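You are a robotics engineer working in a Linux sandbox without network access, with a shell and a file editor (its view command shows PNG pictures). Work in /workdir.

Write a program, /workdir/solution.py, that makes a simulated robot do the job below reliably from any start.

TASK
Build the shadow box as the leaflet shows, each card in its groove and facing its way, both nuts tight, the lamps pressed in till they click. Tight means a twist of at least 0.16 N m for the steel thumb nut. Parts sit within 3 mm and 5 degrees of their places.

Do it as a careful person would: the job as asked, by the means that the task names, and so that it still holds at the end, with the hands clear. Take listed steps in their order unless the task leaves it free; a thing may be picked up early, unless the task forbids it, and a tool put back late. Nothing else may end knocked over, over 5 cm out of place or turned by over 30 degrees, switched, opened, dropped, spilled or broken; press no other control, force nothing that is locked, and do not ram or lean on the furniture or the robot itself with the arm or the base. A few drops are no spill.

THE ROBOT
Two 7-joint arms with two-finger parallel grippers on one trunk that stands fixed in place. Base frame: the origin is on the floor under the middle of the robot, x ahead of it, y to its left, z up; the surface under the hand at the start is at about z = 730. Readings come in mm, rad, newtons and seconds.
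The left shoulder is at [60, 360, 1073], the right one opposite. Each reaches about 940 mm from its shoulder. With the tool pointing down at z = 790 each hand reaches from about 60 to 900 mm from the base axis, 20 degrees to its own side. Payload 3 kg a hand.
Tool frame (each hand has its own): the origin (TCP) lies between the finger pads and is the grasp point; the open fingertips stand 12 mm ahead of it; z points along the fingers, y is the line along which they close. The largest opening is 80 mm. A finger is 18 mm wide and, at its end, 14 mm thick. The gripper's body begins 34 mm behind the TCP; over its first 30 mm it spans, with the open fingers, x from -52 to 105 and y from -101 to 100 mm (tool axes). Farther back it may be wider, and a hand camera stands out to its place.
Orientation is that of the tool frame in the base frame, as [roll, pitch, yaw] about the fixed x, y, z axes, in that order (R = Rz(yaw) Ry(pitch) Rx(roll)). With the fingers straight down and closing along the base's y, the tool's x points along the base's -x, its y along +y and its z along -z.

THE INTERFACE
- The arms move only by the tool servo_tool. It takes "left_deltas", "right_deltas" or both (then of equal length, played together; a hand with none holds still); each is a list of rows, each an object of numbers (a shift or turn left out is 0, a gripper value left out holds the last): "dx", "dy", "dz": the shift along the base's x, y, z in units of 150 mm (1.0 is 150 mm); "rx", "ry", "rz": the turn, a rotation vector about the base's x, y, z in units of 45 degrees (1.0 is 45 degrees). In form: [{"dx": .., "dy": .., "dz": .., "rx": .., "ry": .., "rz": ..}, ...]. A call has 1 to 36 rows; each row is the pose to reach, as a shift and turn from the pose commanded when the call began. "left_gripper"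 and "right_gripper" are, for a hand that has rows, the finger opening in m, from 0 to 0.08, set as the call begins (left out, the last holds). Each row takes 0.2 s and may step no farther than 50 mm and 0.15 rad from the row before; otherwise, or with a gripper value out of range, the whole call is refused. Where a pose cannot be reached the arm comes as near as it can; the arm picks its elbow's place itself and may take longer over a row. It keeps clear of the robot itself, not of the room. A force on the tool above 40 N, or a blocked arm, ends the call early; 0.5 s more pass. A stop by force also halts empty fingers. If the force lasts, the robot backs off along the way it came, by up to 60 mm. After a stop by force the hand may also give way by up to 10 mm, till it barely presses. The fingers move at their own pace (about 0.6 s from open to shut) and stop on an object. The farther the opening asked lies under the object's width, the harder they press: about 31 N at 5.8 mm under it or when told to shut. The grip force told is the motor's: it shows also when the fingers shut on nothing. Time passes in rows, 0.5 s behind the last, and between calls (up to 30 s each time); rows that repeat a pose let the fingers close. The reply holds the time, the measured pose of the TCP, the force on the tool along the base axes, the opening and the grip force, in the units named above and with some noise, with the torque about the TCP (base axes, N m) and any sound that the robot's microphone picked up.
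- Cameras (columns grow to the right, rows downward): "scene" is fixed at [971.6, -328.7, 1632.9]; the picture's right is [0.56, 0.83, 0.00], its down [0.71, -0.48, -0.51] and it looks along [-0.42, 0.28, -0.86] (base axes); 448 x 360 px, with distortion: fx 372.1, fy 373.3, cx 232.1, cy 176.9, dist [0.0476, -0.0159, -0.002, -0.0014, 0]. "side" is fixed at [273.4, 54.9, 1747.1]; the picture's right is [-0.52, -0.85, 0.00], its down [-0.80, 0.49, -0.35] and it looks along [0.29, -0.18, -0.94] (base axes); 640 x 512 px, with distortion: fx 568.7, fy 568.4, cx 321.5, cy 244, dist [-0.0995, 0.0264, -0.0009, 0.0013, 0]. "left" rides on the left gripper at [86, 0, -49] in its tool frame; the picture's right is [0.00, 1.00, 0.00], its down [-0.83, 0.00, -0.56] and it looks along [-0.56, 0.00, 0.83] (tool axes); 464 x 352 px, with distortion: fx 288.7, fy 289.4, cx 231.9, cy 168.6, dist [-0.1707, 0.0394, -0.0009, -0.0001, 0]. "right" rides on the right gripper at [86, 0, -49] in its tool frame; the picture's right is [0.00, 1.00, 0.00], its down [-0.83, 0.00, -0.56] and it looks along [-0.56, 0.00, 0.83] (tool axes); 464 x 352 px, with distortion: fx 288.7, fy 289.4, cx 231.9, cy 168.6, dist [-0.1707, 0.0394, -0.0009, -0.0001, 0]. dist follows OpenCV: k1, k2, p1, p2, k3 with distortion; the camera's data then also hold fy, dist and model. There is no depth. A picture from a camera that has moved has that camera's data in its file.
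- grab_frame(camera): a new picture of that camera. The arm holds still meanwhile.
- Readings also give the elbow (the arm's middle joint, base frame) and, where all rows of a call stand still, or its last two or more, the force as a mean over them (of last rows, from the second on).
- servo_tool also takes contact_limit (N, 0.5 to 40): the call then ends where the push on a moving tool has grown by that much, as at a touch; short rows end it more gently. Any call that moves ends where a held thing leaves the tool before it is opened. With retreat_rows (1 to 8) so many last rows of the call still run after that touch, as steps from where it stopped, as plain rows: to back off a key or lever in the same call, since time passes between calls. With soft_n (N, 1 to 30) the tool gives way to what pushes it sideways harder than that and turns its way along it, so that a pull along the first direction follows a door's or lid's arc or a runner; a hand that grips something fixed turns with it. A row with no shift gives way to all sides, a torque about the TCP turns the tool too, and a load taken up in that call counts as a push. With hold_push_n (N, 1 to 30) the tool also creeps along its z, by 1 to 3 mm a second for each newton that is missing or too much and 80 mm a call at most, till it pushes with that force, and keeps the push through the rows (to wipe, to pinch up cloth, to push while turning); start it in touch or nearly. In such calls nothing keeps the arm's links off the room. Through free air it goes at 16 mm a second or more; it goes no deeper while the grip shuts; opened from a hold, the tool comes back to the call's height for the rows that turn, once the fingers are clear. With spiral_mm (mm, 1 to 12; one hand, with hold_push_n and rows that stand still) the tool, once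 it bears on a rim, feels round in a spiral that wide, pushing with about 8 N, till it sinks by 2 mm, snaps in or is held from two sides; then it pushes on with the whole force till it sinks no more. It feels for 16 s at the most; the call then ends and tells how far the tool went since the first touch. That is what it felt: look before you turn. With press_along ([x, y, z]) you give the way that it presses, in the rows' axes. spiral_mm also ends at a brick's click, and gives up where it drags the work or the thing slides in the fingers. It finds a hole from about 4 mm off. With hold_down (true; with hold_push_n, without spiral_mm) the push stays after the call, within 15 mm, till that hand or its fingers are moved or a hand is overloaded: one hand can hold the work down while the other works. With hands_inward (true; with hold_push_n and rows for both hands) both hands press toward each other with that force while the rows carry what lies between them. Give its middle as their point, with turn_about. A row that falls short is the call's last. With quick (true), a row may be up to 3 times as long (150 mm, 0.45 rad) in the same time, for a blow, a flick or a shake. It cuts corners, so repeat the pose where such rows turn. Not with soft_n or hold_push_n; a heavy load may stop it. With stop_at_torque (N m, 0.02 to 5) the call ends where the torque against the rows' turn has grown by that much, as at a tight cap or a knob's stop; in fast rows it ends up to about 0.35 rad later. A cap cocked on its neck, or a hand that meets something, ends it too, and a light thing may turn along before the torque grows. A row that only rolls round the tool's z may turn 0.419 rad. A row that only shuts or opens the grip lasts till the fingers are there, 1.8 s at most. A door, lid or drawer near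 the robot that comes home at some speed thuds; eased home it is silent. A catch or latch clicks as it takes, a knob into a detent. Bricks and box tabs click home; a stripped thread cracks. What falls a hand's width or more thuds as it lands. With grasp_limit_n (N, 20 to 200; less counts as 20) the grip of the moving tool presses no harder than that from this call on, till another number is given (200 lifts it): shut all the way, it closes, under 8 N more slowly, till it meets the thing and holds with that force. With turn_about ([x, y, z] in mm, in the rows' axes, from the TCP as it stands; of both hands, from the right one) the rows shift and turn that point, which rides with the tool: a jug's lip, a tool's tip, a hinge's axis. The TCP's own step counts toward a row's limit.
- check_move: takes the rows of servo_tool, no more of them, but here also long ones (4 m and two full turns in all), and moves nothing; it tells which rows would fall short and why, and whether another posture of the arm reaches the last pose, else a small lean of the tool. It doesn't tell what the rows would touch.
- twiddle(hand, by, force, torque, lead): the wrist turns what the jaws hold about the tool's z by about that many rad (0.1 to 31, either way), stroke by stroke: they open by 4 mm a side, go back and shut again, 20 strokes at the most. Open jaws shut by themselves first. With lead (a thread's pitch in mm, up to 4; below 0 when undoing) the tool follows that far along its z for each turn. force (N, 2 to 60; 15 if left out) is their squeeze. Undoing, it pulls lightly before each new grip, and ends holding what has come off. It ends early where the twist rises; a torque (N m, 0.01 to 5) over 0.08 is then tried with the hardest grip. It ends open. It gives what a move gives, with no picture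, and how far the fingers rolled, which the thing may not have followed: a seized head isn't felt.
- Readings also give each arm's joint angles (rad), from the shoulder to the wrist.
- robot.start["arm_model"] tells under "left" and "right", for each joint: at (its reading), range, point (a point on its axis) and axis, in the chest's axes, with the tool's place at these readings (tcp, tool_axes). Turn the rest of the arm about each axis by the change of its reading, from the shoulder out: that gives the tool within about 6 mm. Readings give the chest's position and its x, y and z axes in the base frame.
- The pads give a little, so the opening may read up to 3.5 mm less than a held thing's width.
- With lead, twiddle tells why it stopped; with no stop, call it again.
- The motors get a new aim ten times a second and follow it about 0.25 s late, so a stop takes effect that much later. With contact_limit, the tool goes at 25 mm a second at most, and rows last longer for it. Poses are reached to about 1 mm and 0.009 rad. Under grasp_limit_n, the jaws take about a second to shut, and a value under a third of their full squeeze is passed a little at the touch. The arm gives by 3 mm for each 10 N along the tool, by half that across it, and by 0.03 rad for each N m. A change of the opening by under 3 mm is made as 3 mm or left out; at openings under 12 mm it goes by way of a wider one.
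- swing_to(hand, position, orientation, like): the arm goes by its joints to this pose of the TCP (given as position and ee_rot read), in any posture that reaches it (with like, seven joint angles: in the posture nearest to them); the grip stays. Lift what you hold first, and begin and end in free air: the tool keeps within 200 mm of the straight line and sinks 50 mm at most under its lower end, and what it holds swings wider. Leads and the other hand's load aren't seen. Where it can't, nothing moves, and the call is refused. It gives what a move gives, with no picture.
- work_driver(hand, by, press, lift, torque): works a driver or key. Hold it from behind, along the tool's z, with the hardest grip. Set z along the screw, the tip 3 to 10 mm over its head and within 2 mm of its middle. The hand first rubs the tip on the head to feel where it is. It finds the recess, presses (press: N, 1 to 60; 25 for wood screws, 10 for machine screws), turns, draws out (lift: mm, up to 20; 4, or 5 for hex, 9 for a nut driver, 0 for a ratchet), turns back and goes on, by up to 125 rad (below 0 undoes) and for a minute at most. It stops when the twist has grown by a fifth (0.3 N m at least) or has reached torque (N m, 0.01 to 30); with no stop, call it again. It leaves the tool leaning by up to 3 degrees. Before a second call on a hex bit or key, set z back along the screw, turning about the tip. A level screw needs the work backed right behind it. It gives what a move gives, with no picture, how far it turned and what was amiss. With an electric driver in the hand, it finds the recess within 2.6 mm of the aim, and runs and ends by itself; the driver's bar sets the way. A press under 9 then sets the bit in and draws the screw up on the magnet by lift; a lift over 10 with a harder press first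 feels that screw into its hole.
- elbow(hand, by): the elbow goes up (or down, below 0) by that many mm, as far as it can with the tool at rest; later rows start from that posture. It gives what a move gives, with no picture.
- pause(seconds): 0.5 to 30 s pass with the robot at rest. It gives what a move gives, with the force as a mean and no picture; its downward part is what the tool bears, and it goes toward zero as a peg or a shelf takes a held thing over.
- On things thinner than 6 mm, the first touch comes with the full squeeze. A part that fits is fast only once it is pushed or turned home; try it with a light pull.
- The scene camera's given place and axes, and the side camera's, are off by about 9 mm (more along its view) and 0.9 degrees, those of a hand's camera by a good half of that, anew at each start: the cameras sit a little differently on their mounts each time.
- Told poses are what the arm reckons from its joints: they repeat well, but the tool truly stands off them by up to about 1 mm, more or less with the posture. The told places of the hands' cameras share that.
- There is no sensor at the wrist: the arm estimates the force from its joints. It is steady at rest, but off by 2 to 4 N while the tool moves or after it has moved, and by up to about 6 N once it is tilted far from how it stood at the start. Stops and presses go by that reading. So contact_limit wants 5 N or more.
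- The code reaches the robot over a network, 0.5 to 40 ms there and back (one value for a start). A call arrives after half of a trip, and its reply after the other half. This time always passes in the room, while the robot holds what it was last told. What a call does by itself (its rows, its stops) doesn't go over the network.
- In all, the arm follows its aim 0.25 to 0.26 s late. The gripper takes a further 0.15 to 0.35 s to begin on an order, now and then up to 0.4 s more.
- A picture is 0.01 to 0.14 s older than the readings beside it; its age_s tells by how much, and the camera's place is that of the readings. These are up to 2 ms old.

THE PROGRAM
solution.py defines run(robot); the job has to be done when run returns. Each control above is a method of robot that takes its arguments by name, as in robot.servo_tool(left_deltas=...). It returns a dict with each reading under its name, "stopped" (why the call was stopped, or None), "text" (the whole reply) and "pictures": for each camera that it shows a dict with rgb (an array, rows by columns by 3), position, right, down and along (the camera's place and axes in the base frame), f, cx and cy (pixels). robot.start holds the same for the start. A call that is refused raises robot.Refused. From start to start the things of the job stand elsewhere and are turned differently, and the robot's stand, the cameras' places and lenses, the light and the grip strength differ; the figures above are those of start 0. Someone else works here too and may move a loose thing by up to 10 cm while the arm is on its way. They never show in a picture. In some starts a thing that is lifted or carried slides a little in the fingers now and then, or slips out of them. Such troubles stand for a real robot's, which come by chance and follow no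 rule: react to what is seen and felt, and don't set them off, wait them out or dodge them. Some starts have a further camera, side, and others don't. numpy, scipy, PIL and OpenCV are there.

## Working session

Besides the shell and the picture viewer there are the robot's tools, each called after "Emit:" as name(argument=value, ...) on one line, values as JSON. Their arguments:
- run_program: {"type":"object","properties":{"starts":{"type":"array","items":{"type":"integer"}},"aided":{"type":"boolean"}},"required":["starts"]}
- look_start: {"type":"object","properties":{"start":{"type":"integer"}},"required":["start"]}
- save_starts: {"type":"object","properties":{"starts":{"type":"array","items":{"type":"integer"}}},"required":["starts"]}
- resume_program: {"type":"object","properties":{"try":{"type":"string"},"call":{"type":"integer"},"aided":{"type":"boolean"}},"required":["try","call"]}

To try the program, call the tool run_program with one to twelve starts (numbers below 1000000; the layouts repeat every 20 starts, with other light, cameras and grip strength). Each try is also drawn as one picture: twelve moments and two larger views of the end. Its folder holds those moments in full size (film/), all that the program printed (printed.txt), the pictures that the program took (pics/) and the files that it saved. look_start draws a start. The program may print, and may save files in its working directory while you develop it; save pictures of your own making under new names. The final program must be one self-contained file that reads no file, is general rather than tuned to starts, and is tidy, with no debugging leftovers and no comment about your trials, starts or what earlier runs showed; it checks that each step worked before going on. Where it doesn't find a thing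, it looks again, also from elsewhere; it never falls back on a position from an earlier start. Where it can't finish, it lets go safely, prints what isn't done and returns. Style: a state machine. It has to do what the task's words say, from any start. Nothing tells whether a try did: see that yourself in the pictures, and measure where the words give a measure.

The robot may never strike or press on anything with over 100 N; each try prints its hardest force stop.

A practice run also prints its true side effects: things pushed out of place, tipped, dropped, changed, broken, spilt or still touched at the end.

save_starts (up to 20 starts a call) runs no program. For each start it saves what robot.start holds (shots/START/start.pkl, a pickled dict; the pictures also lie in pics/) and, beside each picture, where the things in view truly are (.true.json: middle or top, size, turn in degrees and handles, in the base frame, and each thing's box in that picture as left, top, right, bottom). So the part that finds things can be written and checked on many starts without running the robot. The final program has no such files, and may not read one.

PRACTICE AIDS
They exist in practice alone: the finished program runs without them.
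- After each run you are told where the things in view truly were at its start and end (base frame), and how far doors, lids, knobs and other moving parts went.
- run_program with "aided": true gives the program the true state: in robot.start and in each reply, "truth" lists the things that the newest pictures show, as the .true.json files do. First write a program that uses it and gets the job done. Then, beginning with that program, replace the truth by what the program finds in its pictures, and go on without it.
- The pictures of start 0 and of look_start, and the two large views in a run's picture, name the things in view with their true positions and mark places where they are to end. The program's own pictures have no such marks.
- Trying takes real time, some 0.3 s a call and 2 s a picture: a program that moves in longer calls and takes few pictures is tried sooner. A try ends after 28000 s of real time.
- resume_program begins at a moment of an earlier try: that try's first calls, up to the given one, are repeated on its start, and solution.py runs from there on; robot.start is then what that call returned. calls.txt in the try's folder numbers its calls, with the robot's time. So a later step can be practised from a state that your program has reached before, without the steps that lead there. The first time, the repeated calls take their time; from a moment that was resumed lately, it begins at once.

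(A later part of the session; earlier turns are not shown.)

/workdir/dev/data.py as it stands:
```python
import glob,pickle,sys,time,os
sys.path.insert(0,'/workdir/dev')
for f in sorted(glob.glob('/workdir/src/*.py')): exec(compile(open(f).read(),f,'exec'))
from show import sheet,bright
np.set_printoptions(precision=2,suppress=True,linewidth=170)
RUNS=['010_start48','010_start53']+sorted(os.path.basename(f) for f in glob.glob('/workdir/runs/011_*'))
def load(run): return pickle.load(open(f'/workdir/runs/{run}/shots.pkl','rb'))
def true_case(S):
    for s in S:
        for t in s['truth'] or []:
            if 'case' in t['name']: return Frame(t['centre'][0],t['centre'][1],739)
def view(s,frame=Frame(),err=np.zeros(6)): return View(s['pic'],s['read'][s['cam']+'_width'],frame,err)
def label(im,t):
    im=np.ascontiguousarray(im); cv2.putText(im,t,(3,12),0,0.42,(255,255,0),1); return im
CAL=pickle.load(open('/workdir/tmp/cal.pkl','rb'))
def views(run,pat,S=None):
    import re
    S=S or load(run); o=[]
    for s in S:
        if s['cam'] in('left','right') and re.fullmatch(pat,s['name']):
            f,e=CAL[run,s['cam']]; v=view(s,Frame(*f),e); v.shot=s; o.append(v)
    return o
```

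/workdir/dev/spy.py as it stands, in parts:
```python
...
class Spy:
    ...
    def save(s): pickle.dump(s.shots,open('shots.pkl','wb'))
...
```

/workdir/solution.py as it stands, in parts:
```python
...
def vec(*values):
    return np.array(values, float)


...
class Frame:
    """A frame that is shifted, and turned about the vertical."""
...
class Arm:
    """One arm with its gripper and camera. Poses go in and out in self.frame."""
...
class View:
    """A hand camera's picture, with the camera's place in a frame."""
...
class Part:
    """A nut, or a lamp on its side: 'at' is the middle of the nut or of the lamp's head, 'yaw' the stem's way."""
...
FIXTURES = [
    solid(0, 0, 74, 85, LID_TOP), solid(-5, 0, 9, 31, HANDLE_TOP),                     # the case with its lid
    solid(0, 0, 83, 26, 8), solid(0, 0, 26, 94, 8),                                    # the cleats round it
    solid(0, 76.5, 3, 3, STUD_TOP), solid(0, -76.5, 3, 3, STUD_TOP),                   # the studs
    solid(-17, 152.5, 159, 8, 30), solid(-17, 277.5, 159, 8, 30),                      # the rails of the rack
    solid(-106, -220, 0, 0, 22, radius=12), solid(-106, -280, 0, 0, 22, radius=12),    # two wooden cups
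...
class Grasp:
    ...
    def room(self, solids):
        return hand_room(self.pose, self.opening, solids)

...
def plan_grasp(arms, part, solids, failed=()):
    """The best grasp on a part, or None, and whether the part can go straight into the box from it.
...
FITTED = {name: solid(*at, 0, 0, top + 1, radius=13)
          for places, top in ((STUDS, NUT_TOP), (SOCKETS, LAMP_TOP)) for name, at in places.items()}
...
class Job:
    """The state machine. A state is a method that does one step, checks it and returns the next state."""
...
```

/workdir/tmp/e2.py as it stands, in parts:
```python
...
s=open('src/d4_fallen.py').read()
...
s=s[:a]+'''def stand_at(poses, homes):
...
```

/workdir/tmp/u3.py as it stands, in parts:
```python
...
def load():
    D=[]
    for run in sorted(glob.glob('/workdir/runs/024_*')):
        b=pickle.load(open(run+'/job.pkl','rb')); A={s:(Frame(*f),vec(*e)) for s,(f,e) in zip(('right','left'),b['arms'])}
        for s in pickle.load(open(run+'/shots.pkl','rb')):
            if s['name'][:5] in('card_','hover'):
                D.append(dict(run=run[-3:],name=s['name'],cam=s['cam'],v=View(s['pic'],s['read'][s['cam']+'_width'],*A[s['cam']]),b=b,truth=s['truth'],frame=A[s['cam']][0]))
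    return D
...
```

Emit:
run_program(starts=[286,281], aided=true)

```text
start 286: the program ran to its end; ended at 1085 s after 440 calls; force stops 0; side effects: none; picture: runs/039_start286/film.png
truly, at the start (base frame, mm): clear pane middle [525.0, 210.0, 789.0], turned -90.0 degrees; white scene card middle [417.0, 210.0, 789.0], turned -90.0 degrees; red scene card middle [345.0, 210.0, 789.0], turned -90.0 degrees; green scene card middle [561.0, 210.0, 789.0], turned -90.0 degrees; teal scene card middle [453.0, 210.0, 789.0], turned -90.0 degrees; grey scene card middle [381.0, 210.0, 789.0], turned -90.0 degrees; gold scene card middle [489.0, 210.0, 789.0], turned -90.0 degrees; blue scene card middle [597.0, 210.0, 789.0], turned -90.0 degrees; shadow box lid middle [548.0, -220.0, 751.0], turned -90.0 degrees; steel thumb nut middle [346.0, -220.0, 745.0], turned -21.0 degrees; push-in lamp middle [380.0, 52.0, 750.0], turned -137.0 degrees; steel thumb nut middle [605.0, -106.0, 745.0], turned 63.0 degrees; push-in lamp middle [428.0, -227.0, 750.0], turned 134.0 degrees; orange peg stamp middle [654.0, -362.0, 758.0], turned -90.0 degrees; green peg stamp middle [654.0, -415.0, 758.0], turned -90.0 degrees; shadow box case middle [488.0, -5.0, 803.0], turned -90.0 degrees
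truly, at the end (base frame, mm): clear pane middle [425.0, -4.0, 799.0], turned -91.0 degrees; white scene card middle [439.0, -4.0, 799.0], turned -91.0 degrees; red scene card middle [453.0, -5.0, 799.0], turned -91.0 degrees; green scene card middle [467.0, -4.0, 799.0], turned -91.0 degrees; teal scene card middle [481.0, -5.0, 799.0], turned -91.0 degrees; grey scene card middle [495.0, -4.0, 799.0], turned -91.0 degrees; gold scene card middle [509.0, -5.0, 799.0], turned -90.0 degrees; blue scene card middle [523.0, -5.0, 799.0], turned -91.0 degrees; shadow box lid middle [488.0, -5.0, 862.0], turned -91.0 degrees; steel thumb nut middle [487.0, -81.0, 862.0], turned 83.0 degrees; push-in lamp middle [542.0, -41.0, 856.0], turned -29.0 degrees; steel thumb nut middle [488.0, 72.0, 862.0], turned 125.0 degrees; push-in lamp middle [543.0, 29.0, 856.0], turned -42.0 degrees; folded green t-shirt middle [468.0, -518.0, 744.0], turned -91.0 degrees; gift tray middle [467.0, -495.0, 742.0], turned -90.0 degrees; red peg stamp middle [654.0, -521.0, 758.0], turned -90.0 degrees
The blue card is in place.
The gold card is in place.
take_card: the right arm stopped: stopped in row 3 (right hand): the held thing left the tool; the commanded pose is now the measured one
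The grey card is in place.
The teal card is in place.
The green card is in place.
The red card is in place.
The white card is in place.
The pane is in place.
The lid is in place.
The right nut is in place.
The left nut is in place.
The left lamp is in place.
The right lamp is in place.
The shadow box is built.

start 281: the program ran to its end; ended at 1164 s after 478 calls; force stops 0; side effects: none; picture: runs/039_start281/film.png
truly, at the start (base frame, mm): clear pane middle [525.0, 160.0, 789.0], turned -90.0 degrees; white scene card middle [417.0, 160.0, 789.0], turned -90.0 degrees; red scene card middle [345.0, 160.0, 789.0], turned -90.0 degrees; green scene card middle [561.0, 160.0, 789.0], turned -90.0 degrees; teal scene card middle [453.0, 160.0, 789.0], turned -90.0 degrees; grey scene card middle [381.0, 160.0, 789.0], turned -90.0 degrees; gold scene card middle [489.0, 160.0, 789.0], turned -90.0 degrees; blue scene card middle [597.0, 160.0, 789.0], turned -90.0 degrees; shadow box lid middle [548.0, -270.0, 751.0], turned -90.0 degrees; steel thumb nut middle [324.0, -285.0, 745.0], turned -98.0 degrees; push-in lamp middle [369.0, -158.0, 750.0], turned -9.0 degrees; steel thumb nut middle [379.0, -59.0, 745.0], turned 3.0 degrees; push-in lamp middle [367.0, -302.0, 750.0], turned -24.0 degrees; orange peg stamp middle [654.0, -412.0, 758.0], turned -90.0 degrees; green peg stamp middle [654.0, -465.0, 758.0], turned -90.0 degrees; shadow box leaflet middle [756.0, -55.0, 872.0], turned -90.0 degrees
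truly, at the end (base frame, mm): clear pane middle [426.0, -54.0, 799.0], turned -91.0 degrees; white scene card middle [439.0, -54.0, 799.0], turned -91.0 degrees; red scene card middle [454.0, -54.0, 799.0], turned -91.0 degrees; green scene card middle [468.0, -55.0, 799.0], turned -91.0 degrees; teal scene card middle [481.0, -55.0, 799.0], turned -91.0 degrees; grey scene card middle [496.0, -54.0, 799.0], turned -91.0 degrees; gold scene card middle [510.0, -55.0, 799.0], turned -91.0 degrees; blue scene card middle [524.0, -56.0, 799.0], turned -91.0 degrees; shadow box lid middle [489.0, -55.0, 862.0], turned -91.0 degrees; steel thumb nut middle [486.0, -131.0, 862.0], turned -79.0 degrees; push-in lamp middle [545.0, -21.0, 856.0], turned -43.0 degrees; steel thumb nut middle [488.0, 22.0, 862.0], turned 130.0 degrees; push-in lamp middle [543.0, -91.0, 856.0], turned -45.0 degrees; folded green t-shirt middle [468.0, -568.0, 744.0], turned -91.0 degrees; gift tray middle [467.0, -545.0, 742.0], turned -90.0 degrees; purple peg stamp middle [654.0, -518.0, 758.0], turned -90.0 degrees
The blue card is in place.
take_card: the right arm stopped: stopped in row 3 (right hand): the held thing left the tool; the commanded pose is now the measured one
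The gold card is in place.
The grey card is in place.
The teal card is in place.
The green card is in place.
The red card is in place.
The white card is in place.
The pane is in place.
take_lid: the right arm stopped: stopped in row 1 (right hand): the held thing left the tool; the commanded pose is now the measured one
The lid is in place.
take_part: the nut is not where it was
The right nut is in place.
The left nut is in place.
The left lamp is in place.
The right lamp is in place.
The shadow box is built.
```

```bash
cd /workdir && cp tmp/solution_v7.py solution.py && for d in runs/039_*; do echo "== $d"; grep -i -E "force|snap|crack|thud" $d/replies.txt | grep -v -E "\|\| *$" | cut -c1-420 | sed -e 's/the commanded pose is now the measured one//' | awk '{print}' | grep -i -E "40|snap|crack|thud|twiddle" | cut -c1-400 | head -30; done
```

```text
== runs/039_start281
382 twiddle right t785.6 twiddle<tighten_nut<run<run<<module><_run_code {'hand': 'right', 'by': 31, 'force': 15, 'torque': 0.3, 'lead': 1} P[486.3, -131.5, 873.9] w35.7 F[0.0, -1.2, -1.7] T[0.04, -0.08, -0.02] || the twist at the wrist rose to the torque asked for
401 servo_tool right t821.8 _servo<try_move<touch<start_nut<run<run {'contact_limit': 6} P[488.4, 21.7, 882.3] w22.4 F[-0.5, -2.2, 1.3] T[0.12, 0.07, 0.19] || stopped in row 7 (right hand): the force on the tool changed by as much as was asked; the commanded pose now lies on the row's line, as far along as the tool got
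407 twiddle right t999.2 twiddle<tighten_nut<run<run<<module><_run_code {'hand': 'right', 'by': 31, 'force': 15, 'torque': 0.3, 'lead': 1} P[488.6, 21.4, 871.8] w35.7 F[0.7, -0.6, -0.7] T[-0.16, -0.01, 0.04] || the twist at the wrist rose to the torque asked for
443 servo_tool right t1088.7 _servo<press<press_lamp<run<run<<module> {'hold_push_n': 30.0} P[546.0, -20.4, 888.6] w0.0 F[-10.6, -10.6, 29.8] T[0.07, -0.16, 0.07] |snap| 
475 servo_tool right t1159.3 _servo<press<press_lamp<run<run<<module> {'hold_push_n': 30.0} P[544.9, -90.2, 888.5] w0.0 F[-7.1, -7.3, 30.1] T[0.0, 0.13, 0.07] |snap| 
== runs/039_start286
328 twiddle right t674.3 twiddle<tighten_nut<run<run<<module><_run_code {'hand': 'right', 'by': 31, 'force': 15, 'torque': 0.3, 'lead': 1} P[486.6, -80.7, 874.6] w36.2 F[-0.1, 0.2, -1.2] T[-0.07, -0.01, 0.06] || the twist at the wrist rose to the torque asked for
340 servo_tool right t699.5 _servo<try_move<touch<blocked<lies_upside_down<start_on_part {'contact_limit': 7} P[604.5, -106.1, 764.9] w18.6 F[-1.3, -0.1, 0.5] T[-0.08, -0.14, -0.07] || stopped in row 5 (right hand): the force on the tool changed by as much as was asked; the commanded pose now lies on the row's line, as far along as the tool got
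354 twiddle right t889.3 twiddle<tighten_nut<run<run<<module><_run_code {'hand': 'right', 'by': 31, 'force': 15, 'torque': 0.3, 'lead': 1} P[487.1, 72.1, 872.3] w36.2 F[-0.2, 1.3, -2.4] T[-0.14, -0.18, 0.05] || the twist at the wrist rose to the torque asked for
390 servo_tool right t975.2 _servo<press<press_lamp<run<run<<module> {'hold_push_n': 30.0} P[541.0, 29.9, 888.7] w0.0 F[-9.5, -4.8, 30.1] T[-0.42, -0.11, -0.1] |snap| 
436 servo_tool right t1075.5 _servo<try_move<touch<blocked<feel_top<press_lamp {'contact_limit': 7} P[541.1, -40.9, 890.1] w0.0 F[-1.9, 1.4, -0.2] T[-0.22, -0.01, 0.01] || stopped in row 4 (right hand): the force on the tool changed by as much as was asked; the commanded pose now lies on the row's line, as far along as the tool got
437 servo_tool right t1079.0 _servo<press<press_lamp<run<run<<module> {'hold_push_n': 30.0} P[541.8, -40.8, 888.8] w0.0 F[-8.3, -5.1, 31.2] T[-0.35, 0.17, 0.0] |snap| 
```

```bash
cd /workdir && cmp solution.py tmp/solution_v7.py && cmp solution.py runs/038_start291/solution.py && echo "clean file, same as tested" && wc -l solution.py && grep -c -i "practice\|replies.txt" solution.py; echo; for d in runs/037_* runs/038_*; do echo "$d: $(grep -v -E 'is in place|is built' $d/printed.txt | cut -c1-110 | tr '\n' ';')"; done
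```

```text
clean file, same as tested
1822 solution.py
0

runs/037_start272: 
runs/037_start273: 
runs/037_start274: 
runs/037_start275: 
runs/037_start276: 
runs/037_start277: 
runs/037_start278: 
runs/037_start279: take_card: the left arm stopped: stopped in row 3 (left hand): the held thing left the tool; the commanded pos;
runs/037_start280: 
runs/037_start281: take_part: the nut is not where it was;
runs/037_start282: 
runs/037_start283: take_card: the right arm stopped: stopped in row 3 (right hand): the held thing left the tool; the commanded p;take_card: the left arm stopped: stopped in row 3 (left hand): the held thing left the tool; the commanded pos;take_card: the left arm stopped: stopped in row 3 (left hand): the held thing left the tool; the commanded pos;
runs/038_start284: insert_card: the card sticks in its groove;take_card: the right arm stopped: stopped in row 3 (right hand): the held thing left the tool; the commanded p;move_part: the right arm stopped: stopped in row 15 (right hand): the held thing left the tool; the commanded ;take_part: no nut can be taken;
runs/038_start285: insert_card: the right arm stopped: stopped in row 9 (right hand): the held thing left the tool; the commanded;take_card: the left arm stopped: stopped in row 3 (left hand): the held thing left the tool; the commanded pos;take_part: the lamp is not where it was;
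runs/038_start286: take_part: the right arm stopped: stopped in row 3 (right hand): the held thing left the tool; the commanded p;
runs/038_start287: take_part: the nut is not where it was;
runs/038_start288: take_card: the right arm stopped: stopped in row 3 (right hand): the held thing left the tool; the commanded p;
runs/038_start289: take_lid: the fingers met something on their way down;
runs/038_start290: 
runs/038_start291: rake: the right arm stopped: stopped in row 3 (right hand): the held thing left the tool; the commanded pose i;
```

Emit:
run_program(starts=[292,293], aided=false)

```text
start 292: the program ran to its end; ended at 1084 s after 450 calls; force stops 0; side effects: none; picture: runs/040_start292/film.png
truly, at the start (base frame, mm): clear pane middle [575.0, 210.0, 789.0], turned -90.0 degrees; white scene card middle [467.0, 210.0, 789.0], turned -90.0 degrees; red scene card middle [395.0, 210.0, 789.0], turned -90.0 degrees; green scene card middle [611.0, 210.0, 789.0], turned -90.0 degrees; teal scene card middle [503.0, 210.0, 789.0], turned -90.0 degrees; grey scene card middle [431.0, 210.0, 789.0], turned -90.0 degrees; gold scene card middle [539.0, 210.0, 789.0], turned -90.0 degrees; blue scene card middle [647.0, 210.0, 789.0], turned -90.0 degrees; shadow box lid middle [598.0, -220.0, 751.0], turned -90.0 degrees; steel thumb nut middle [492.0, -226.0, 745.0], turned -96.0 degrees; push-in lamp middle [374.0, -91.0, 750.0], turned 138.0 degrees; steel thumb nut middle [428.0, -143.0, 745.0], turned 111.0 degrees; push-in lamp middle [369.0, -35.0, 750.0], turned -170.0 degrees; orange peg stamp middle [704.0, -362.0, 758.0], turned -90.0 degrees; shadow box case middle [538.0, -5.0, 803.0], turned -90.0 degrees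; shadow box leaflet middle [806.0, -5.0, 872.0], turned -90.0 degrees
truly, at the end (base frame, mm): clear pane middle [476.0, -4.0, 799.0], turned -91.0 degrees; white scene card middle [490.0, -4.0, 799.0], turned -91.0 degrees; red scene card middle [504.0, -6.0, 799.0], turned -91.0 degrees; green scene card middle [518.0, -6.0, 799.0], turned -91.0 degrees; teal scene card middle [532.0, -5.0, 799.0], turned -91.0 degrees; grey scene card middle [546.0, -6.0, 799.0], turned -91.0 degrees; gold scene card middle [560.0, -6.0, 799.0], turned -91.0 degrees; blue scene card middle [574.0, -6.0, 799.0], turned -91.0 degrees; shadow box lid middle [539.0, -6.0, 862.0], turned -91.0 degrees; steel thumb nut middle [538.0, 71.0, 862.0], turned -92.0 degrees; push-in lamp middle [594.0, 28.0, 856.0], turned 69.0 degrees; steel thumb nut middle [537.0, -82.0, 862.0], turned 78.0 degrees; push-in lamp middle [593.0, -42.0, 856.0], turned -72.0 degrees; folded green t-shirt middle [517.0, -518.0, 744.0], turned -91.0 degrees; gift tray middle [517.0, -495.0, 742.0], turned -90.0 degrees; red peg stamp middle [704.0, -521.0, 758.0], turned -90.0 degrees
take_card: the left arm stopped: stopped in row 3 (left hand): the held thing left the tool; the commanded pose is now the measured one
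The blue card is in place.
The gold card is in place.
The grey card is in place.
The teal card is in place.
The green card is in place.
The red card is in place.
The white card is in place.
The pane is in place.
The lid is in place.
The right nut is in place.
The left nut is in place.
take_part: the fingers stand 0.0 mm apart on a thing of 22 mm
The left lamp is in place.
The right lamp is in place.
The shadow box is built.

start 293: the program ran to its end; ended at 951 s after 487 calls; force stops 0; side effects: none; picture: runs/040_start293/film.png
truly, at the start (base frame, mm): clear pane middle [575.0, 210.0, 789.0], turned -90.0 degrees; white scene card middle [467.0, 210.0, 789.0], turned -90.0 degrees; red scene card middle [395.0, 210.0, 789.0], turned -90.0 degrees; green scene card middle [611.0, 210.0, 789.0], turned -90.0 degrees; teal scene card middle [503.0, 210.0, 789.0], turned -90.0 degrees; grey scene card middle [431.0, 210.0, 789.0], turned -90.0 degrees; gold scene card middle [539.0, 210.0, 789.0], turned -90.0 degrees; blue scene card middle [647.0, 210.0, 789.0], turned -90.0 degrees; shadow box lid middle [598.0, -220.0, 751.0], turned -90.0 degrees; steel thumb nut middle [372.0, -208.0, 745.0], turned -16.0 degrees; push-in lamp middle [463.0, -231.0, 750.0], turned -105.0 degrees; steel thumb nut middle [671.0, 90.0, 745.0], turned 172.0 degrees; push-in lamp middle [643.0, -63.0, 750.0], turned 70.0 degrees; shadow box case middle [538.0, -5.0, 803.0], turned -90.0 degrees; orange peg stamp middle [704.0, -362.0, 758.0], turned -90.0 degrees; shadow box project board middle [627.0, -5.0, 749.0], turned -90.0 degrees
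truly, at the end (base frame, mm): clear pane middle [474.0, -5.0, 799.0], turned -90.0 degrees; white scene card middle [488.0, -5.0, 799.0], turned -90.0 degrees; red scene card middle [503.0, -4.0, 799.0], turned -90.0 degrees; green scene card middle [516.0, -5.0, 799.0], turned -90.0 degrees; teal scene card middle [530.0, -5.0, 799.0], turned -90.0 degrees; grey scene card middle [544.0, -5.0, 799.0], turned -90.0 degrees; gold scene card middle [558.0, -5.0, 799.0], turned -90.0 degrees; blue scene card middle [572.0, -5.0, 799.0], turned -90.0 degrees; shadow box lid middle [538.0, -6.0, 862.0], turned -90.0 degrees; steel thumb nut middle [537.0, -82.0, 862.0], turned -28.0 degrees; push-in lamp middle [462.0, -231.0, 750.0], turned 165.0 degrees; steel thumb nut middle [680.0, 128.0, 745.0], turned 148.0 degrees; push-in lamp middle [553.0, -131.0, 750.0], turned -161.0 degrees; folded green t-shirt middle [517.0, -518.0, 744.0], turned -91.0 degrees; gift tray middle [517.0, -495.0, 742.0], turned -90.0 degrees; red peg stamp middle [704.0, -521.0, 758.0], turned -90.0 degrees
The blue card is in place.
The gold card is in place.
The grey card is in place.
The teal card is in place.
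The green card is in place.
The red card is in place.
The white card is in place.
The pane is in place.
take_lid: the right arm stopped: stopped in row 3 (right hand): the held thing left the tool; the commanded pose is now the measured one
The lid is in place.
take_part: the right arm stopped: stopped in row 4 (right hand): the held thing left the tool; the commanded pose is now the measured one
The right nut is in place.
take_part: no nut can be taken
take_part: no nut can be taken
take_part: no nut can be taken
take_part: no nut can be taken
take_part: no nut can be taken
take_part: no nut can be taken
take_part: no nut can be taken
take_part: no nut can be taken
take_part: no nut can be taken
take_part: no nut can be taken
Not done: left nut, left lamp, right lamp
```

```bash
cd /workdir && cmp solution.py tmp/solution_v7.py && echo same
```

```text
same
```

View /workdir/runs/040_start293/film.png

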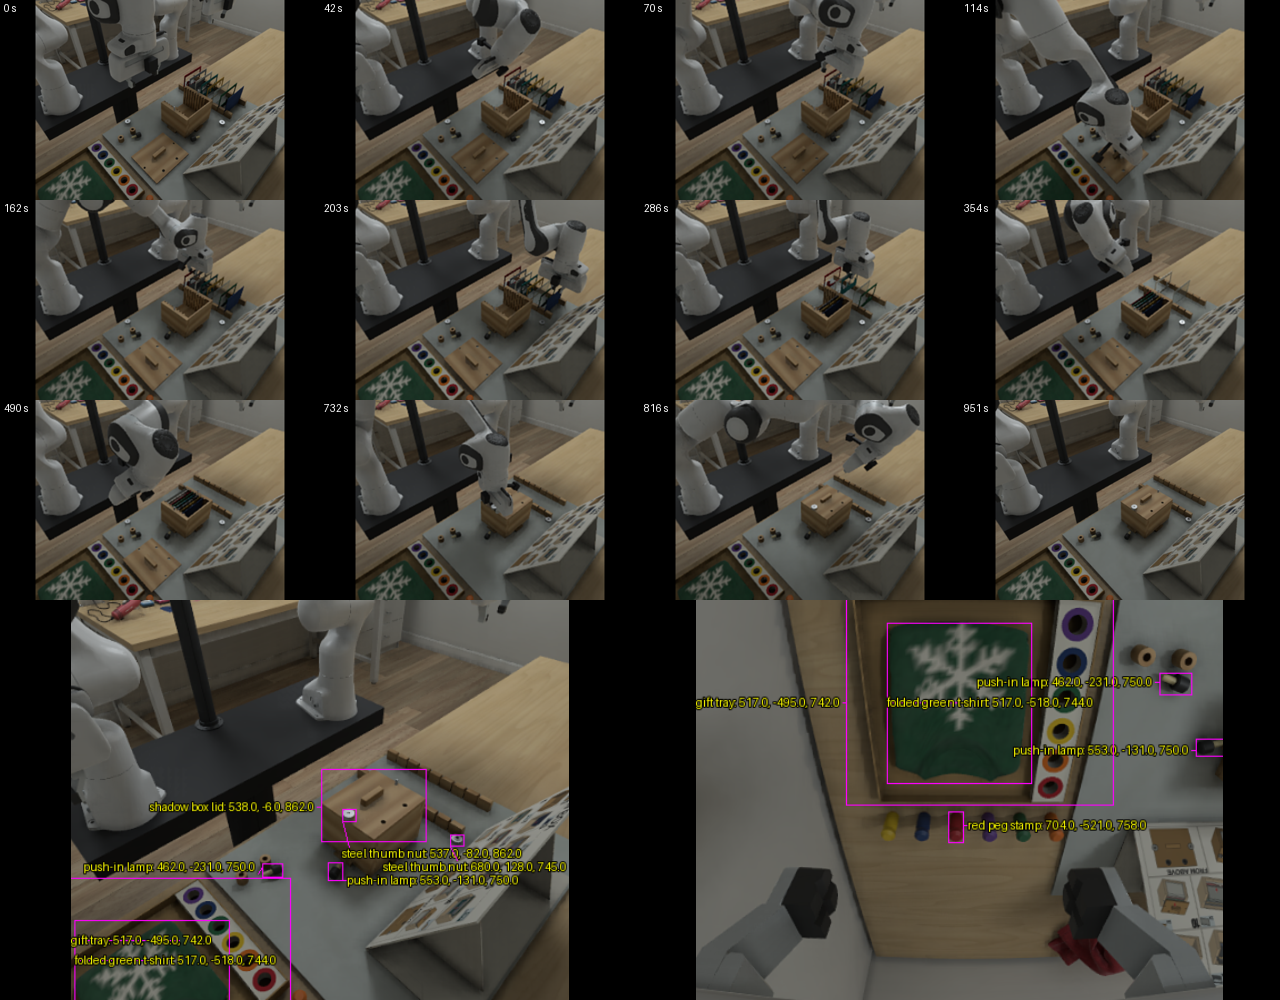

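```bash
cd /workdir && ls runs/040_start293/pics | grep png | tr '\n' ' ' | cut -c1-1800; echo; sed -n 1440,1530p solution.py; sed -n 1655,1705p solution.py
```

```text
000_left.png 000_right.png 000_scene.png 000_side.png 005_left.png 007_left.png 010_left.png 012_left.png 014_left.png 017_left.png 019_left.png 021_left.png 024_left.png 027_left.png 030_left.png 032_left.png 035_left.png 037_left.png 040_left.png 042_left.png 047_right.png 050_right.png 052_right.png 054_right.png 057_right.png 059_right.png 061_right.png 064_right.png 066_right.png 069_right.png 071_right.png 074_right.png 076_right.png 079_right.png 081_right.png 083_right.png 086_right.png 091_right.png 101_right.png 124_right.png 126_right.png 128_right.png 131_right.png 133_right.png 135_right.png 137_right.png 139_right.png 142_right.png 144_right.png 146_right.png 148_right.png 151_right.png 166_left.png 168_left.png 170_left.png 184_left.png 186_left.png 188_left.png 202_left.png 204_left.png 206_left.png 219_left.png 222_left.png 224_left.png 237_left.png 239_left.png 241_left.png 254_left.png 256_left.png 259_left.png 273_left.png 275_left.png 277_left.png 290_left.png 292_left.png 294_left.png 300_right.png 302_right.png 304_right.png 306_right.png 308_right.png 310_right.png 312_right.png 314_right.png 316_right.png 320_right.png 322_right.png 327_right.png 337_right.png 339_right.png 341_right.png 343_right.png 345_right.png 347_right.png 349_right.png 352_right.png 354_right.png 356_right.png 358_right.png 363_right.png 376_right.png 378_right.png 392_right.png 394_right.png 396_right.png 398_right.png 400_right.png 403_right.png 431_right.png 433_right.png 435_right.png 437_right.png 439_right.png 441_right.png 443_right.png 445_right.png 447_right.png 450_right.png 454_right.png 456_right.png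 459_right.png 461_right.png 464_right.png 466_right.png 468_right.png 471_right.png 473_right.png 475_right.png 477_right.png 479_right.png 483_right.png 485_righ

        if np.linalg.norm(self.right.frame.origin - self.left.frame.origin) > 6:
            raise Trouble('the two hands do not agree on where the case stands')
        return self.survey

    def measure_case(self):
        """Finds where the case has got to between its cleats."""
        arm = self.right
        views = self.look_round(arm, CASE_VIEWS[2:7], 12 * self.count('case'))
        spread = vec(2, 2, 0.3, 1, 0, 0, 0, 0, 0, 0)
        fit = fit_case(views, arm.frame, arm.mount_error, spread, (6, 3, 2, 2))
        if fit.share < 0.6:
            raise Trouble('the edges of the case are not clear')
        self.case = Frame(*arm.frame.inward(fit.frame.origin)[:2], 0, fit.frame.yaw - arm.frame.yaw)
        return self.survey

    def survey(self):
        """Looks over the board for the lid and for the nuts and lamps that are still loose."""
        wanted = collections.Counter(name.split()[1] for name in self.to_do if name in STUDS or name in SOCKETS)
        self.parts, self.lid = [], None
        views = []
        for turn in (0, 70, -70):
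            views += self.look_round(self.right, BOARD_VIEWS, turn)
            if 'lid' in self.to_do:
                self.lid = self.lid or find_lid(views, self.large_solids())
            found = find_parts(views, self.large_solids())
            self.parts = [part for kind in wanted for part in [p for p in found if p.kind == kind][:wanted[kind]]]
            if len(self.parts) == sum(wanted.values()) and (self.lid or 'lid' not in self.to_do):
                break
        return self.clear_gap if 'pane' in self.to_do else self.choose

    def look_closely(self, part):
        views = self.look(self.right, part.at + vec(0, 0, 11), 190, self.right.goal[3], 34)
        found = find_parts(views, self.large_solids()) if views else []
        near = [seen for seen in found if seen.kind == part.kind and np.linalg.norm(seen.at - part.at) < 20]
        if not near:
            raise Trouble(f'the {part.kind} is not where it was')
        part.at, part.yaw = near[0].at, near[0].yaw

    # ------------------------------------------------------------ parts behind the case

    def clear_gap(self):
        """Sees to parts that lie where no hand fits, while there is a card to push them out with."""
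        for part in sorted(self.parts, key=lambda part: part.at[1]):
            if part.at[0] > 20 and not easy_to_take(self.arms, part, FIXTURES) and self.count('rake') < 6:
                self.part = part
                way_out = plane(np.arange(0, 161, 10), np.arange(-165, -99, 10), 0)
                free = self.lid and distance_to(way_out, lid_solids(self.lid)).min() >= 0
                return self.rake if free else self.move_lid
        return self.choose

    def move_lid(self):
        """Lays the lid aside, clear of the gap's mouth."""
        grasp = self.aim_at_lid()
        release, lid = plan_lid_move(grasp, self.lid, self.solids(self.lid))
        if release:
            self.pick_lid(grasp)
            self.set_down(release)
            self.lid = lid
        return self.rake

    def rake(self):
        """Borrows the nearest card, pushes a part along the gap with it and puts it back."""
        arm = self.right
        self.card = min((self.cards[name] for name in GROOVES if name in self.to_do), key=lambda card: card.x)
        self.look_closely(self.part)
        stroke = plan_stroke(arm, self.part, self.solids(self.part))
        if stroke is None:
            raise Trouble(f'there is no room to push the {self.part.kind} out')
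        self.take(card_grasp(arm, self.card))
        self.go(arm, raised(stroke[0], 25))
        if arm.touch(stroke[0], 7, 5):
            raise Trouble('the card came down on something')
        for pose in stroke[1:]:
            if arm.touch(pose, 9, 5):
                break
        arm.move(shifted(arm.goal, vec(0, 4, 0)))
        self.set_down(self.held.at(raised(self.held.pose, 6)))
        return self.check_slot

    # ------------------------------------------------------------ cards

    def look_at_card(self, arm, bar):
        """Views of an upright card from a little before its top bar, with both its ends clear of the fingers."""
        aside = -15 if arm is self.left else 15
        return self.look_round(arm, [(bar + vec(-before, aside, 7), 200, 90, 26) for before in CARD_VIEWS])

    def take_card(self):
        self.card = self.cards[self.to_do[0]]

        def fitness(grasp):
            ease = grasp.arm.ease(grasp.pose, at_height(grasp.pose, CARD_LEVEL))
            self.lid = self.case.moved(0, 0, top - HANDLE_TOP + LID_TOP, 0)
            return self.take_lid
        self.lid = None
        self.done()
        return self.read_sockets

    def read_sockets(self):
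        """Takes the case's place from the open lamp holes in its lid."""
        holes = np.array([(*at, 5) for name, at in SOCKETS.items() if name in self.to_do])
        lid = self.case.moved(0, 0, LID_TOP, 0)
        views = self.look(self.right, lid.outward([50, 0, 0]), 170, 45 + 45 * (self.count('sockets') % 4), 34)
        lid, agreeing = fit_lid(views[0], lid, 5, holes) if views else (None, 0)
        if agreeing < len(holes):
            raise Trouble('the lamp holes are not in sight')
        self.case = Frame(*lid.origin[:2], 0, lid.yaw)
        return self.choose

    # ------------------------------------------------------------ nuts and lamps

    def take_part(self):
        """Takes a part of the kind that is next, or else one that is in its way."""
        if self.count('take') > 12:
            return self.finish
        kind = self.to_do[0].split()[1]
        wanted = [part for part in self.parts if part.kind == kind]
        in_the_way = [part for part in self.parts if part.kind != kind
                      and any(np.linalg.norm(part.at - other.at) < 130 for other in wanted)]
        for part in wanted + in_the_way:
            if plan_grasp(self.arms, part, self.solids(part))[0]:
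                self.look_closely(part)
                grasp, working = plan_grasp(self.arms, part, self.solids(part), self.failed_grasps)
                if grasp:
                    self.part = part
                    return self.start_on_part(grasp, working and part.kind == kind and grasp.arm is self.right)
        self.failed_grasps.clear()
        raise Trouble(f'no {kind} can be taken')

    def start_on_part(self, grasp, for_the_box):
        """Takes a part for the box or to move it; but a nut that lies upside down is turned over first."""
        if for_the_box and self.part.kind == 'nut' and self.lies_upside_down(grasp):
            if plan_turn_over(self.right, self.part, self.solids(self.part)):
                return self.turn_nut
            for_the_box = False
        self.parts.remove(self.part)
        self.failed_grasps.append(grasp.pose)
        self.take(grasp)
        self.failed_grasps.clear()
        if not for_the_box:
            return self.move_part
        return self.start_nut if self.part.kind == 'nut' else self.insert_lamp
```

```bash
cd /workdir && cat > tmp/why293.py <<'EOF'
import sys,pickle,json,glob,re
sys.path.insert(0,'/workdir')
import numpy as np
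from PIL import Image
import solution as S
import inspect
print(inspect.getsource(S.plan_grasp)); print(inspect.getsource(S.easy_to_take)); print(inspect.getsource(S.View.__init__)); print(inspect.getsource(S.Job.solids)); print(inspect.getsource(S.Job.large_solids))
EOF
timeout 60 python3 -B tmp/why293.py; cat dev/fake.py | head -50; cat runs/040_start293/pics/439_right.json | head -c 900; python3 - <<'EOF'
from PIL import Image
import glob
fs=[f'/workdir/runs/040_start293/pics/{n}_right.png' for n in (431,433,435,437,439,441,443,445,447,450,454,456)]
im=Image.new('RGB',(464*4,352*3))
for i,f in enumerate(fs): im.paste(Image.open(f),(464*(i%4),352*(i//4)))
im.save('/workdir/tmp/m293.png')
EOF
```

```text
def plan_grasp(arms, part, solids, failed=()):
    """The best grasp on a part, or None, and whether the part can go straight into the box from it.

    A grasp that is like two of the failed poses is left out.
    """
    def best(choices):
        return best_grasp([(grasp, cost) for grasp, cost in choices
                           if sum(np.abs(grasp.pose - pose).max() < 14 for pose in failed) < 2], solids)

    for arm in arms:
        grasp = best((way, abs(way.pose[3] - arm.middle_yaw(way.pose)) / 90) for way in working_grasps(arm, part))
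        if grasp and grasp.room(solids) >= 5:
            return grasp, True
        grasp = best(other_grasps(arm, part))
        if grasp:
            return grasp, False
    return None, False

def easy_to_take(arms, part, solids):
    grasp, _ = plan_grasp(arms, part, solids)
    return grasp is not None and grasp.room(solids) >= 4

    def __init__(self, picture, opening, frame=Frame(), mount_error=np.zeros(6)):
        self.rgb = picture['rgb'].astype(np.float32)
        self.light = np.log(self.rgb.mean(-1) + 4)
        self.cream = self.light + 4 * warmth(self.rgb)
        self.focal, self.middle = vec(picture['f'], picture['fy']), vec(picture['cx'], picture['cy'])
        self.distortion = np.array(picture['dist'], float)
        u, _, v = np.linalg.svd(np.array([picture['right'], picture['down'], picture['along']], float).T)
        self.told_axes, self.told_position = u @ v, np.array(picture['position'], float)
        self.free = self._beside_fingers(opening, mount_error)
        self.place(frame, mount_error)

    def solids(self, without=None):
        return self.large_solids(without) + part_solids(part for part in self.parts if part is not without)

    def large_solids(self, without=None):
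        """Everything that stands on the board but the loose nuts and lamps."""
        solids = FIXTURES + [block for name, block in FITTED.items() if name not in self.to_do]
        if 'pane' in self.to_do:
            solids.append(CARDS_IN_RACK)
        if self.lid not in (None, without):
            solids += lid_solids(self.lid)
        return solids

exec(open('/workdir/dev/data.py').read())
import json
class Fake:
    def __init__(s,i): s.start=pickle.load(open(f'/workdir/shots/{i}/start.pkl','rb'))
def layout(i):
    th={}
    for f in glob.glob(f'/workdir/shots/{i}/pics/*.true.json'):
        for t in json.load(open(f))['things']: th[(t['name'],tuple(t['centre']))]=t
    L=list(th.values()); c=[t for t in L if 'case' in t['name']][0]; F=Frame(*c['centre'][:2],739)
    r=Fake(i); A=[Arm(r,'right'),Arm(r,'left')]
    for a in A: a.frame=F
    return F,A,[(k,F.inward(t['centre']),t['yaw']) for t in L for k in('nut','lamp') if k in t['name']]
{"position": [405.4, -7.8, 1069.1], "right": [-0.0005, 1.0, 0.0022], "down": [1.0, 0.0005, 0.0046], "along": [0.0046, 0.0022, -1.0], "f": 288.7, "cx": 231.9, "cy": 168.6, "fy": 289.4, "dist": [-0.1707, 0.0394, -0.0009, -0.0001, 0], "model": "radial", "age_s": 0.038}
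```

View /workdir/tmp/m293.png

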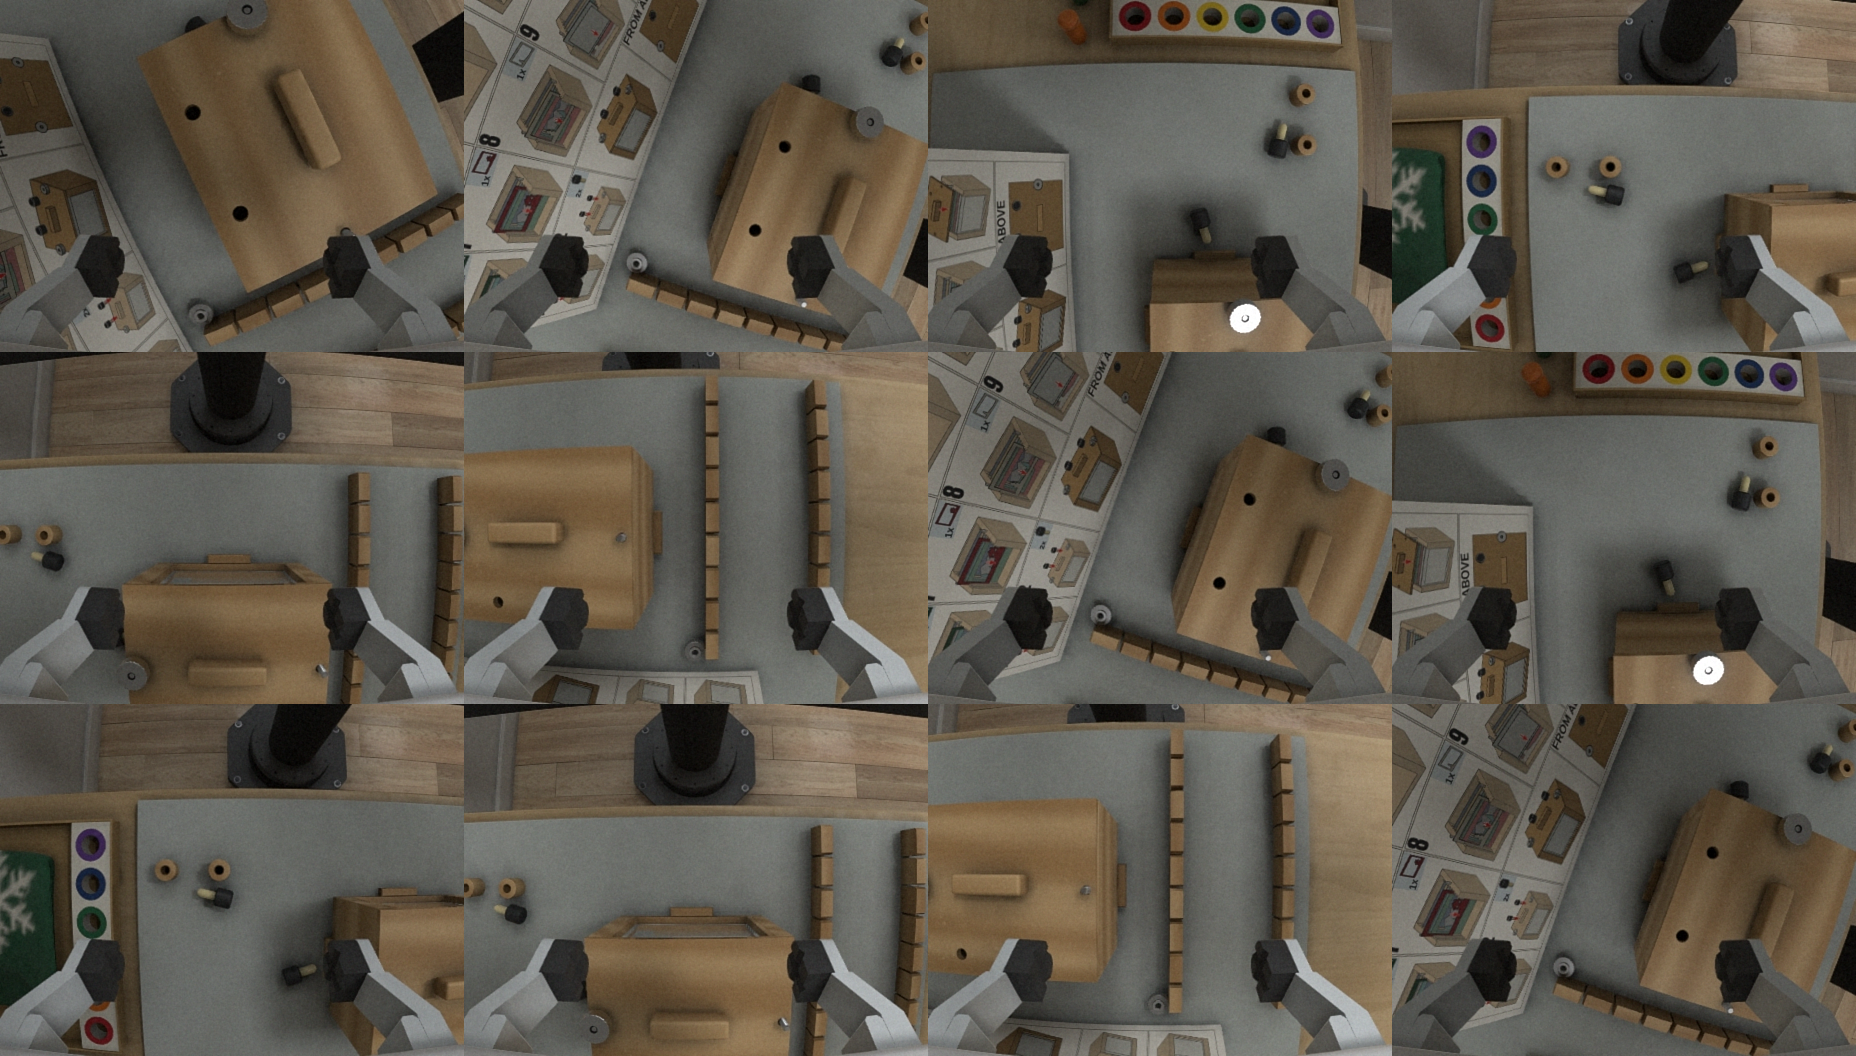

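```bash
cd /workdir && cat > tmp/why293.py <<'EOF'
import sys,pickle,json,glob
sys.path.insert(0,'/workdir')
import numpy as np
from PIL import Image
from solution import *
class Fake:
    def __init__(s,i): s.start=pickle.load(open(f'/workdir/shots/{i}/start.pkl','rb'))
F=Frame(538,-5,739); r=Fake(13); A=[Arm(r,'right'),Arm(r,'left')]
for a in A: a.frame=F
sol=FIXTURES+[b for n,b in FITTED.items() if 'lamp' not in n and n!='left nut']
for name,xy in (('start',(671,90)),('end',(680,128))):
    p=Part('nut',vec(xy[0]-538,xy[1]+5,0),0)
    g,w=plan_grasp(A,p,sol); print(name,p.at,g and (g.arm.side,np.round(g.pose,1),round(g.room(sol),1)),w)
ns=(339,341,343,345,347,349,352,354,356,358,363,376,378,392,394,396)
im=Image.new('RGB',(464*4,352*4))
for i,n in enumerate(ns): im.paste(Image.open(f'/workdir/runs/040_start293/pics/{n}_right.png'),(464*(i%4),352*(i//4)))
im.resize((1392,1056)).save('/workdir/tmp/m293b.png')
EOF
timeout 120 python3 -B tmp/why293.py
```

```text
start [133.  95.   0.] ('right', array([133.,  95.,  14., -10.,   0.,   0.]), np.float64(6.0)) True
end [142. 133.   0.] None False
```

View /workdir/tmp/m293b.png

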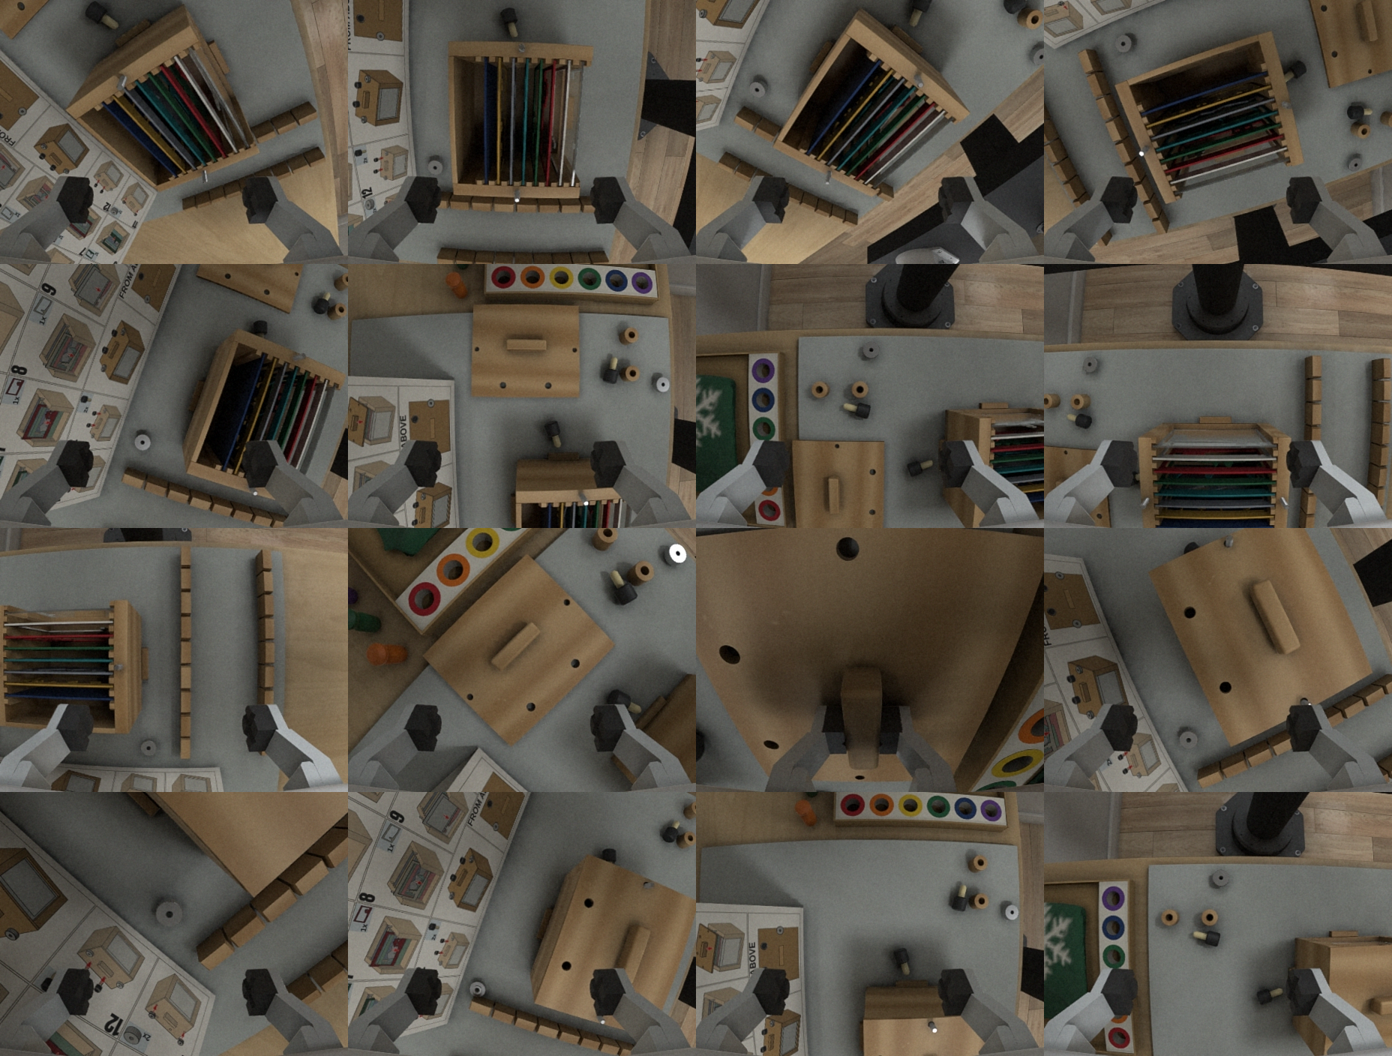

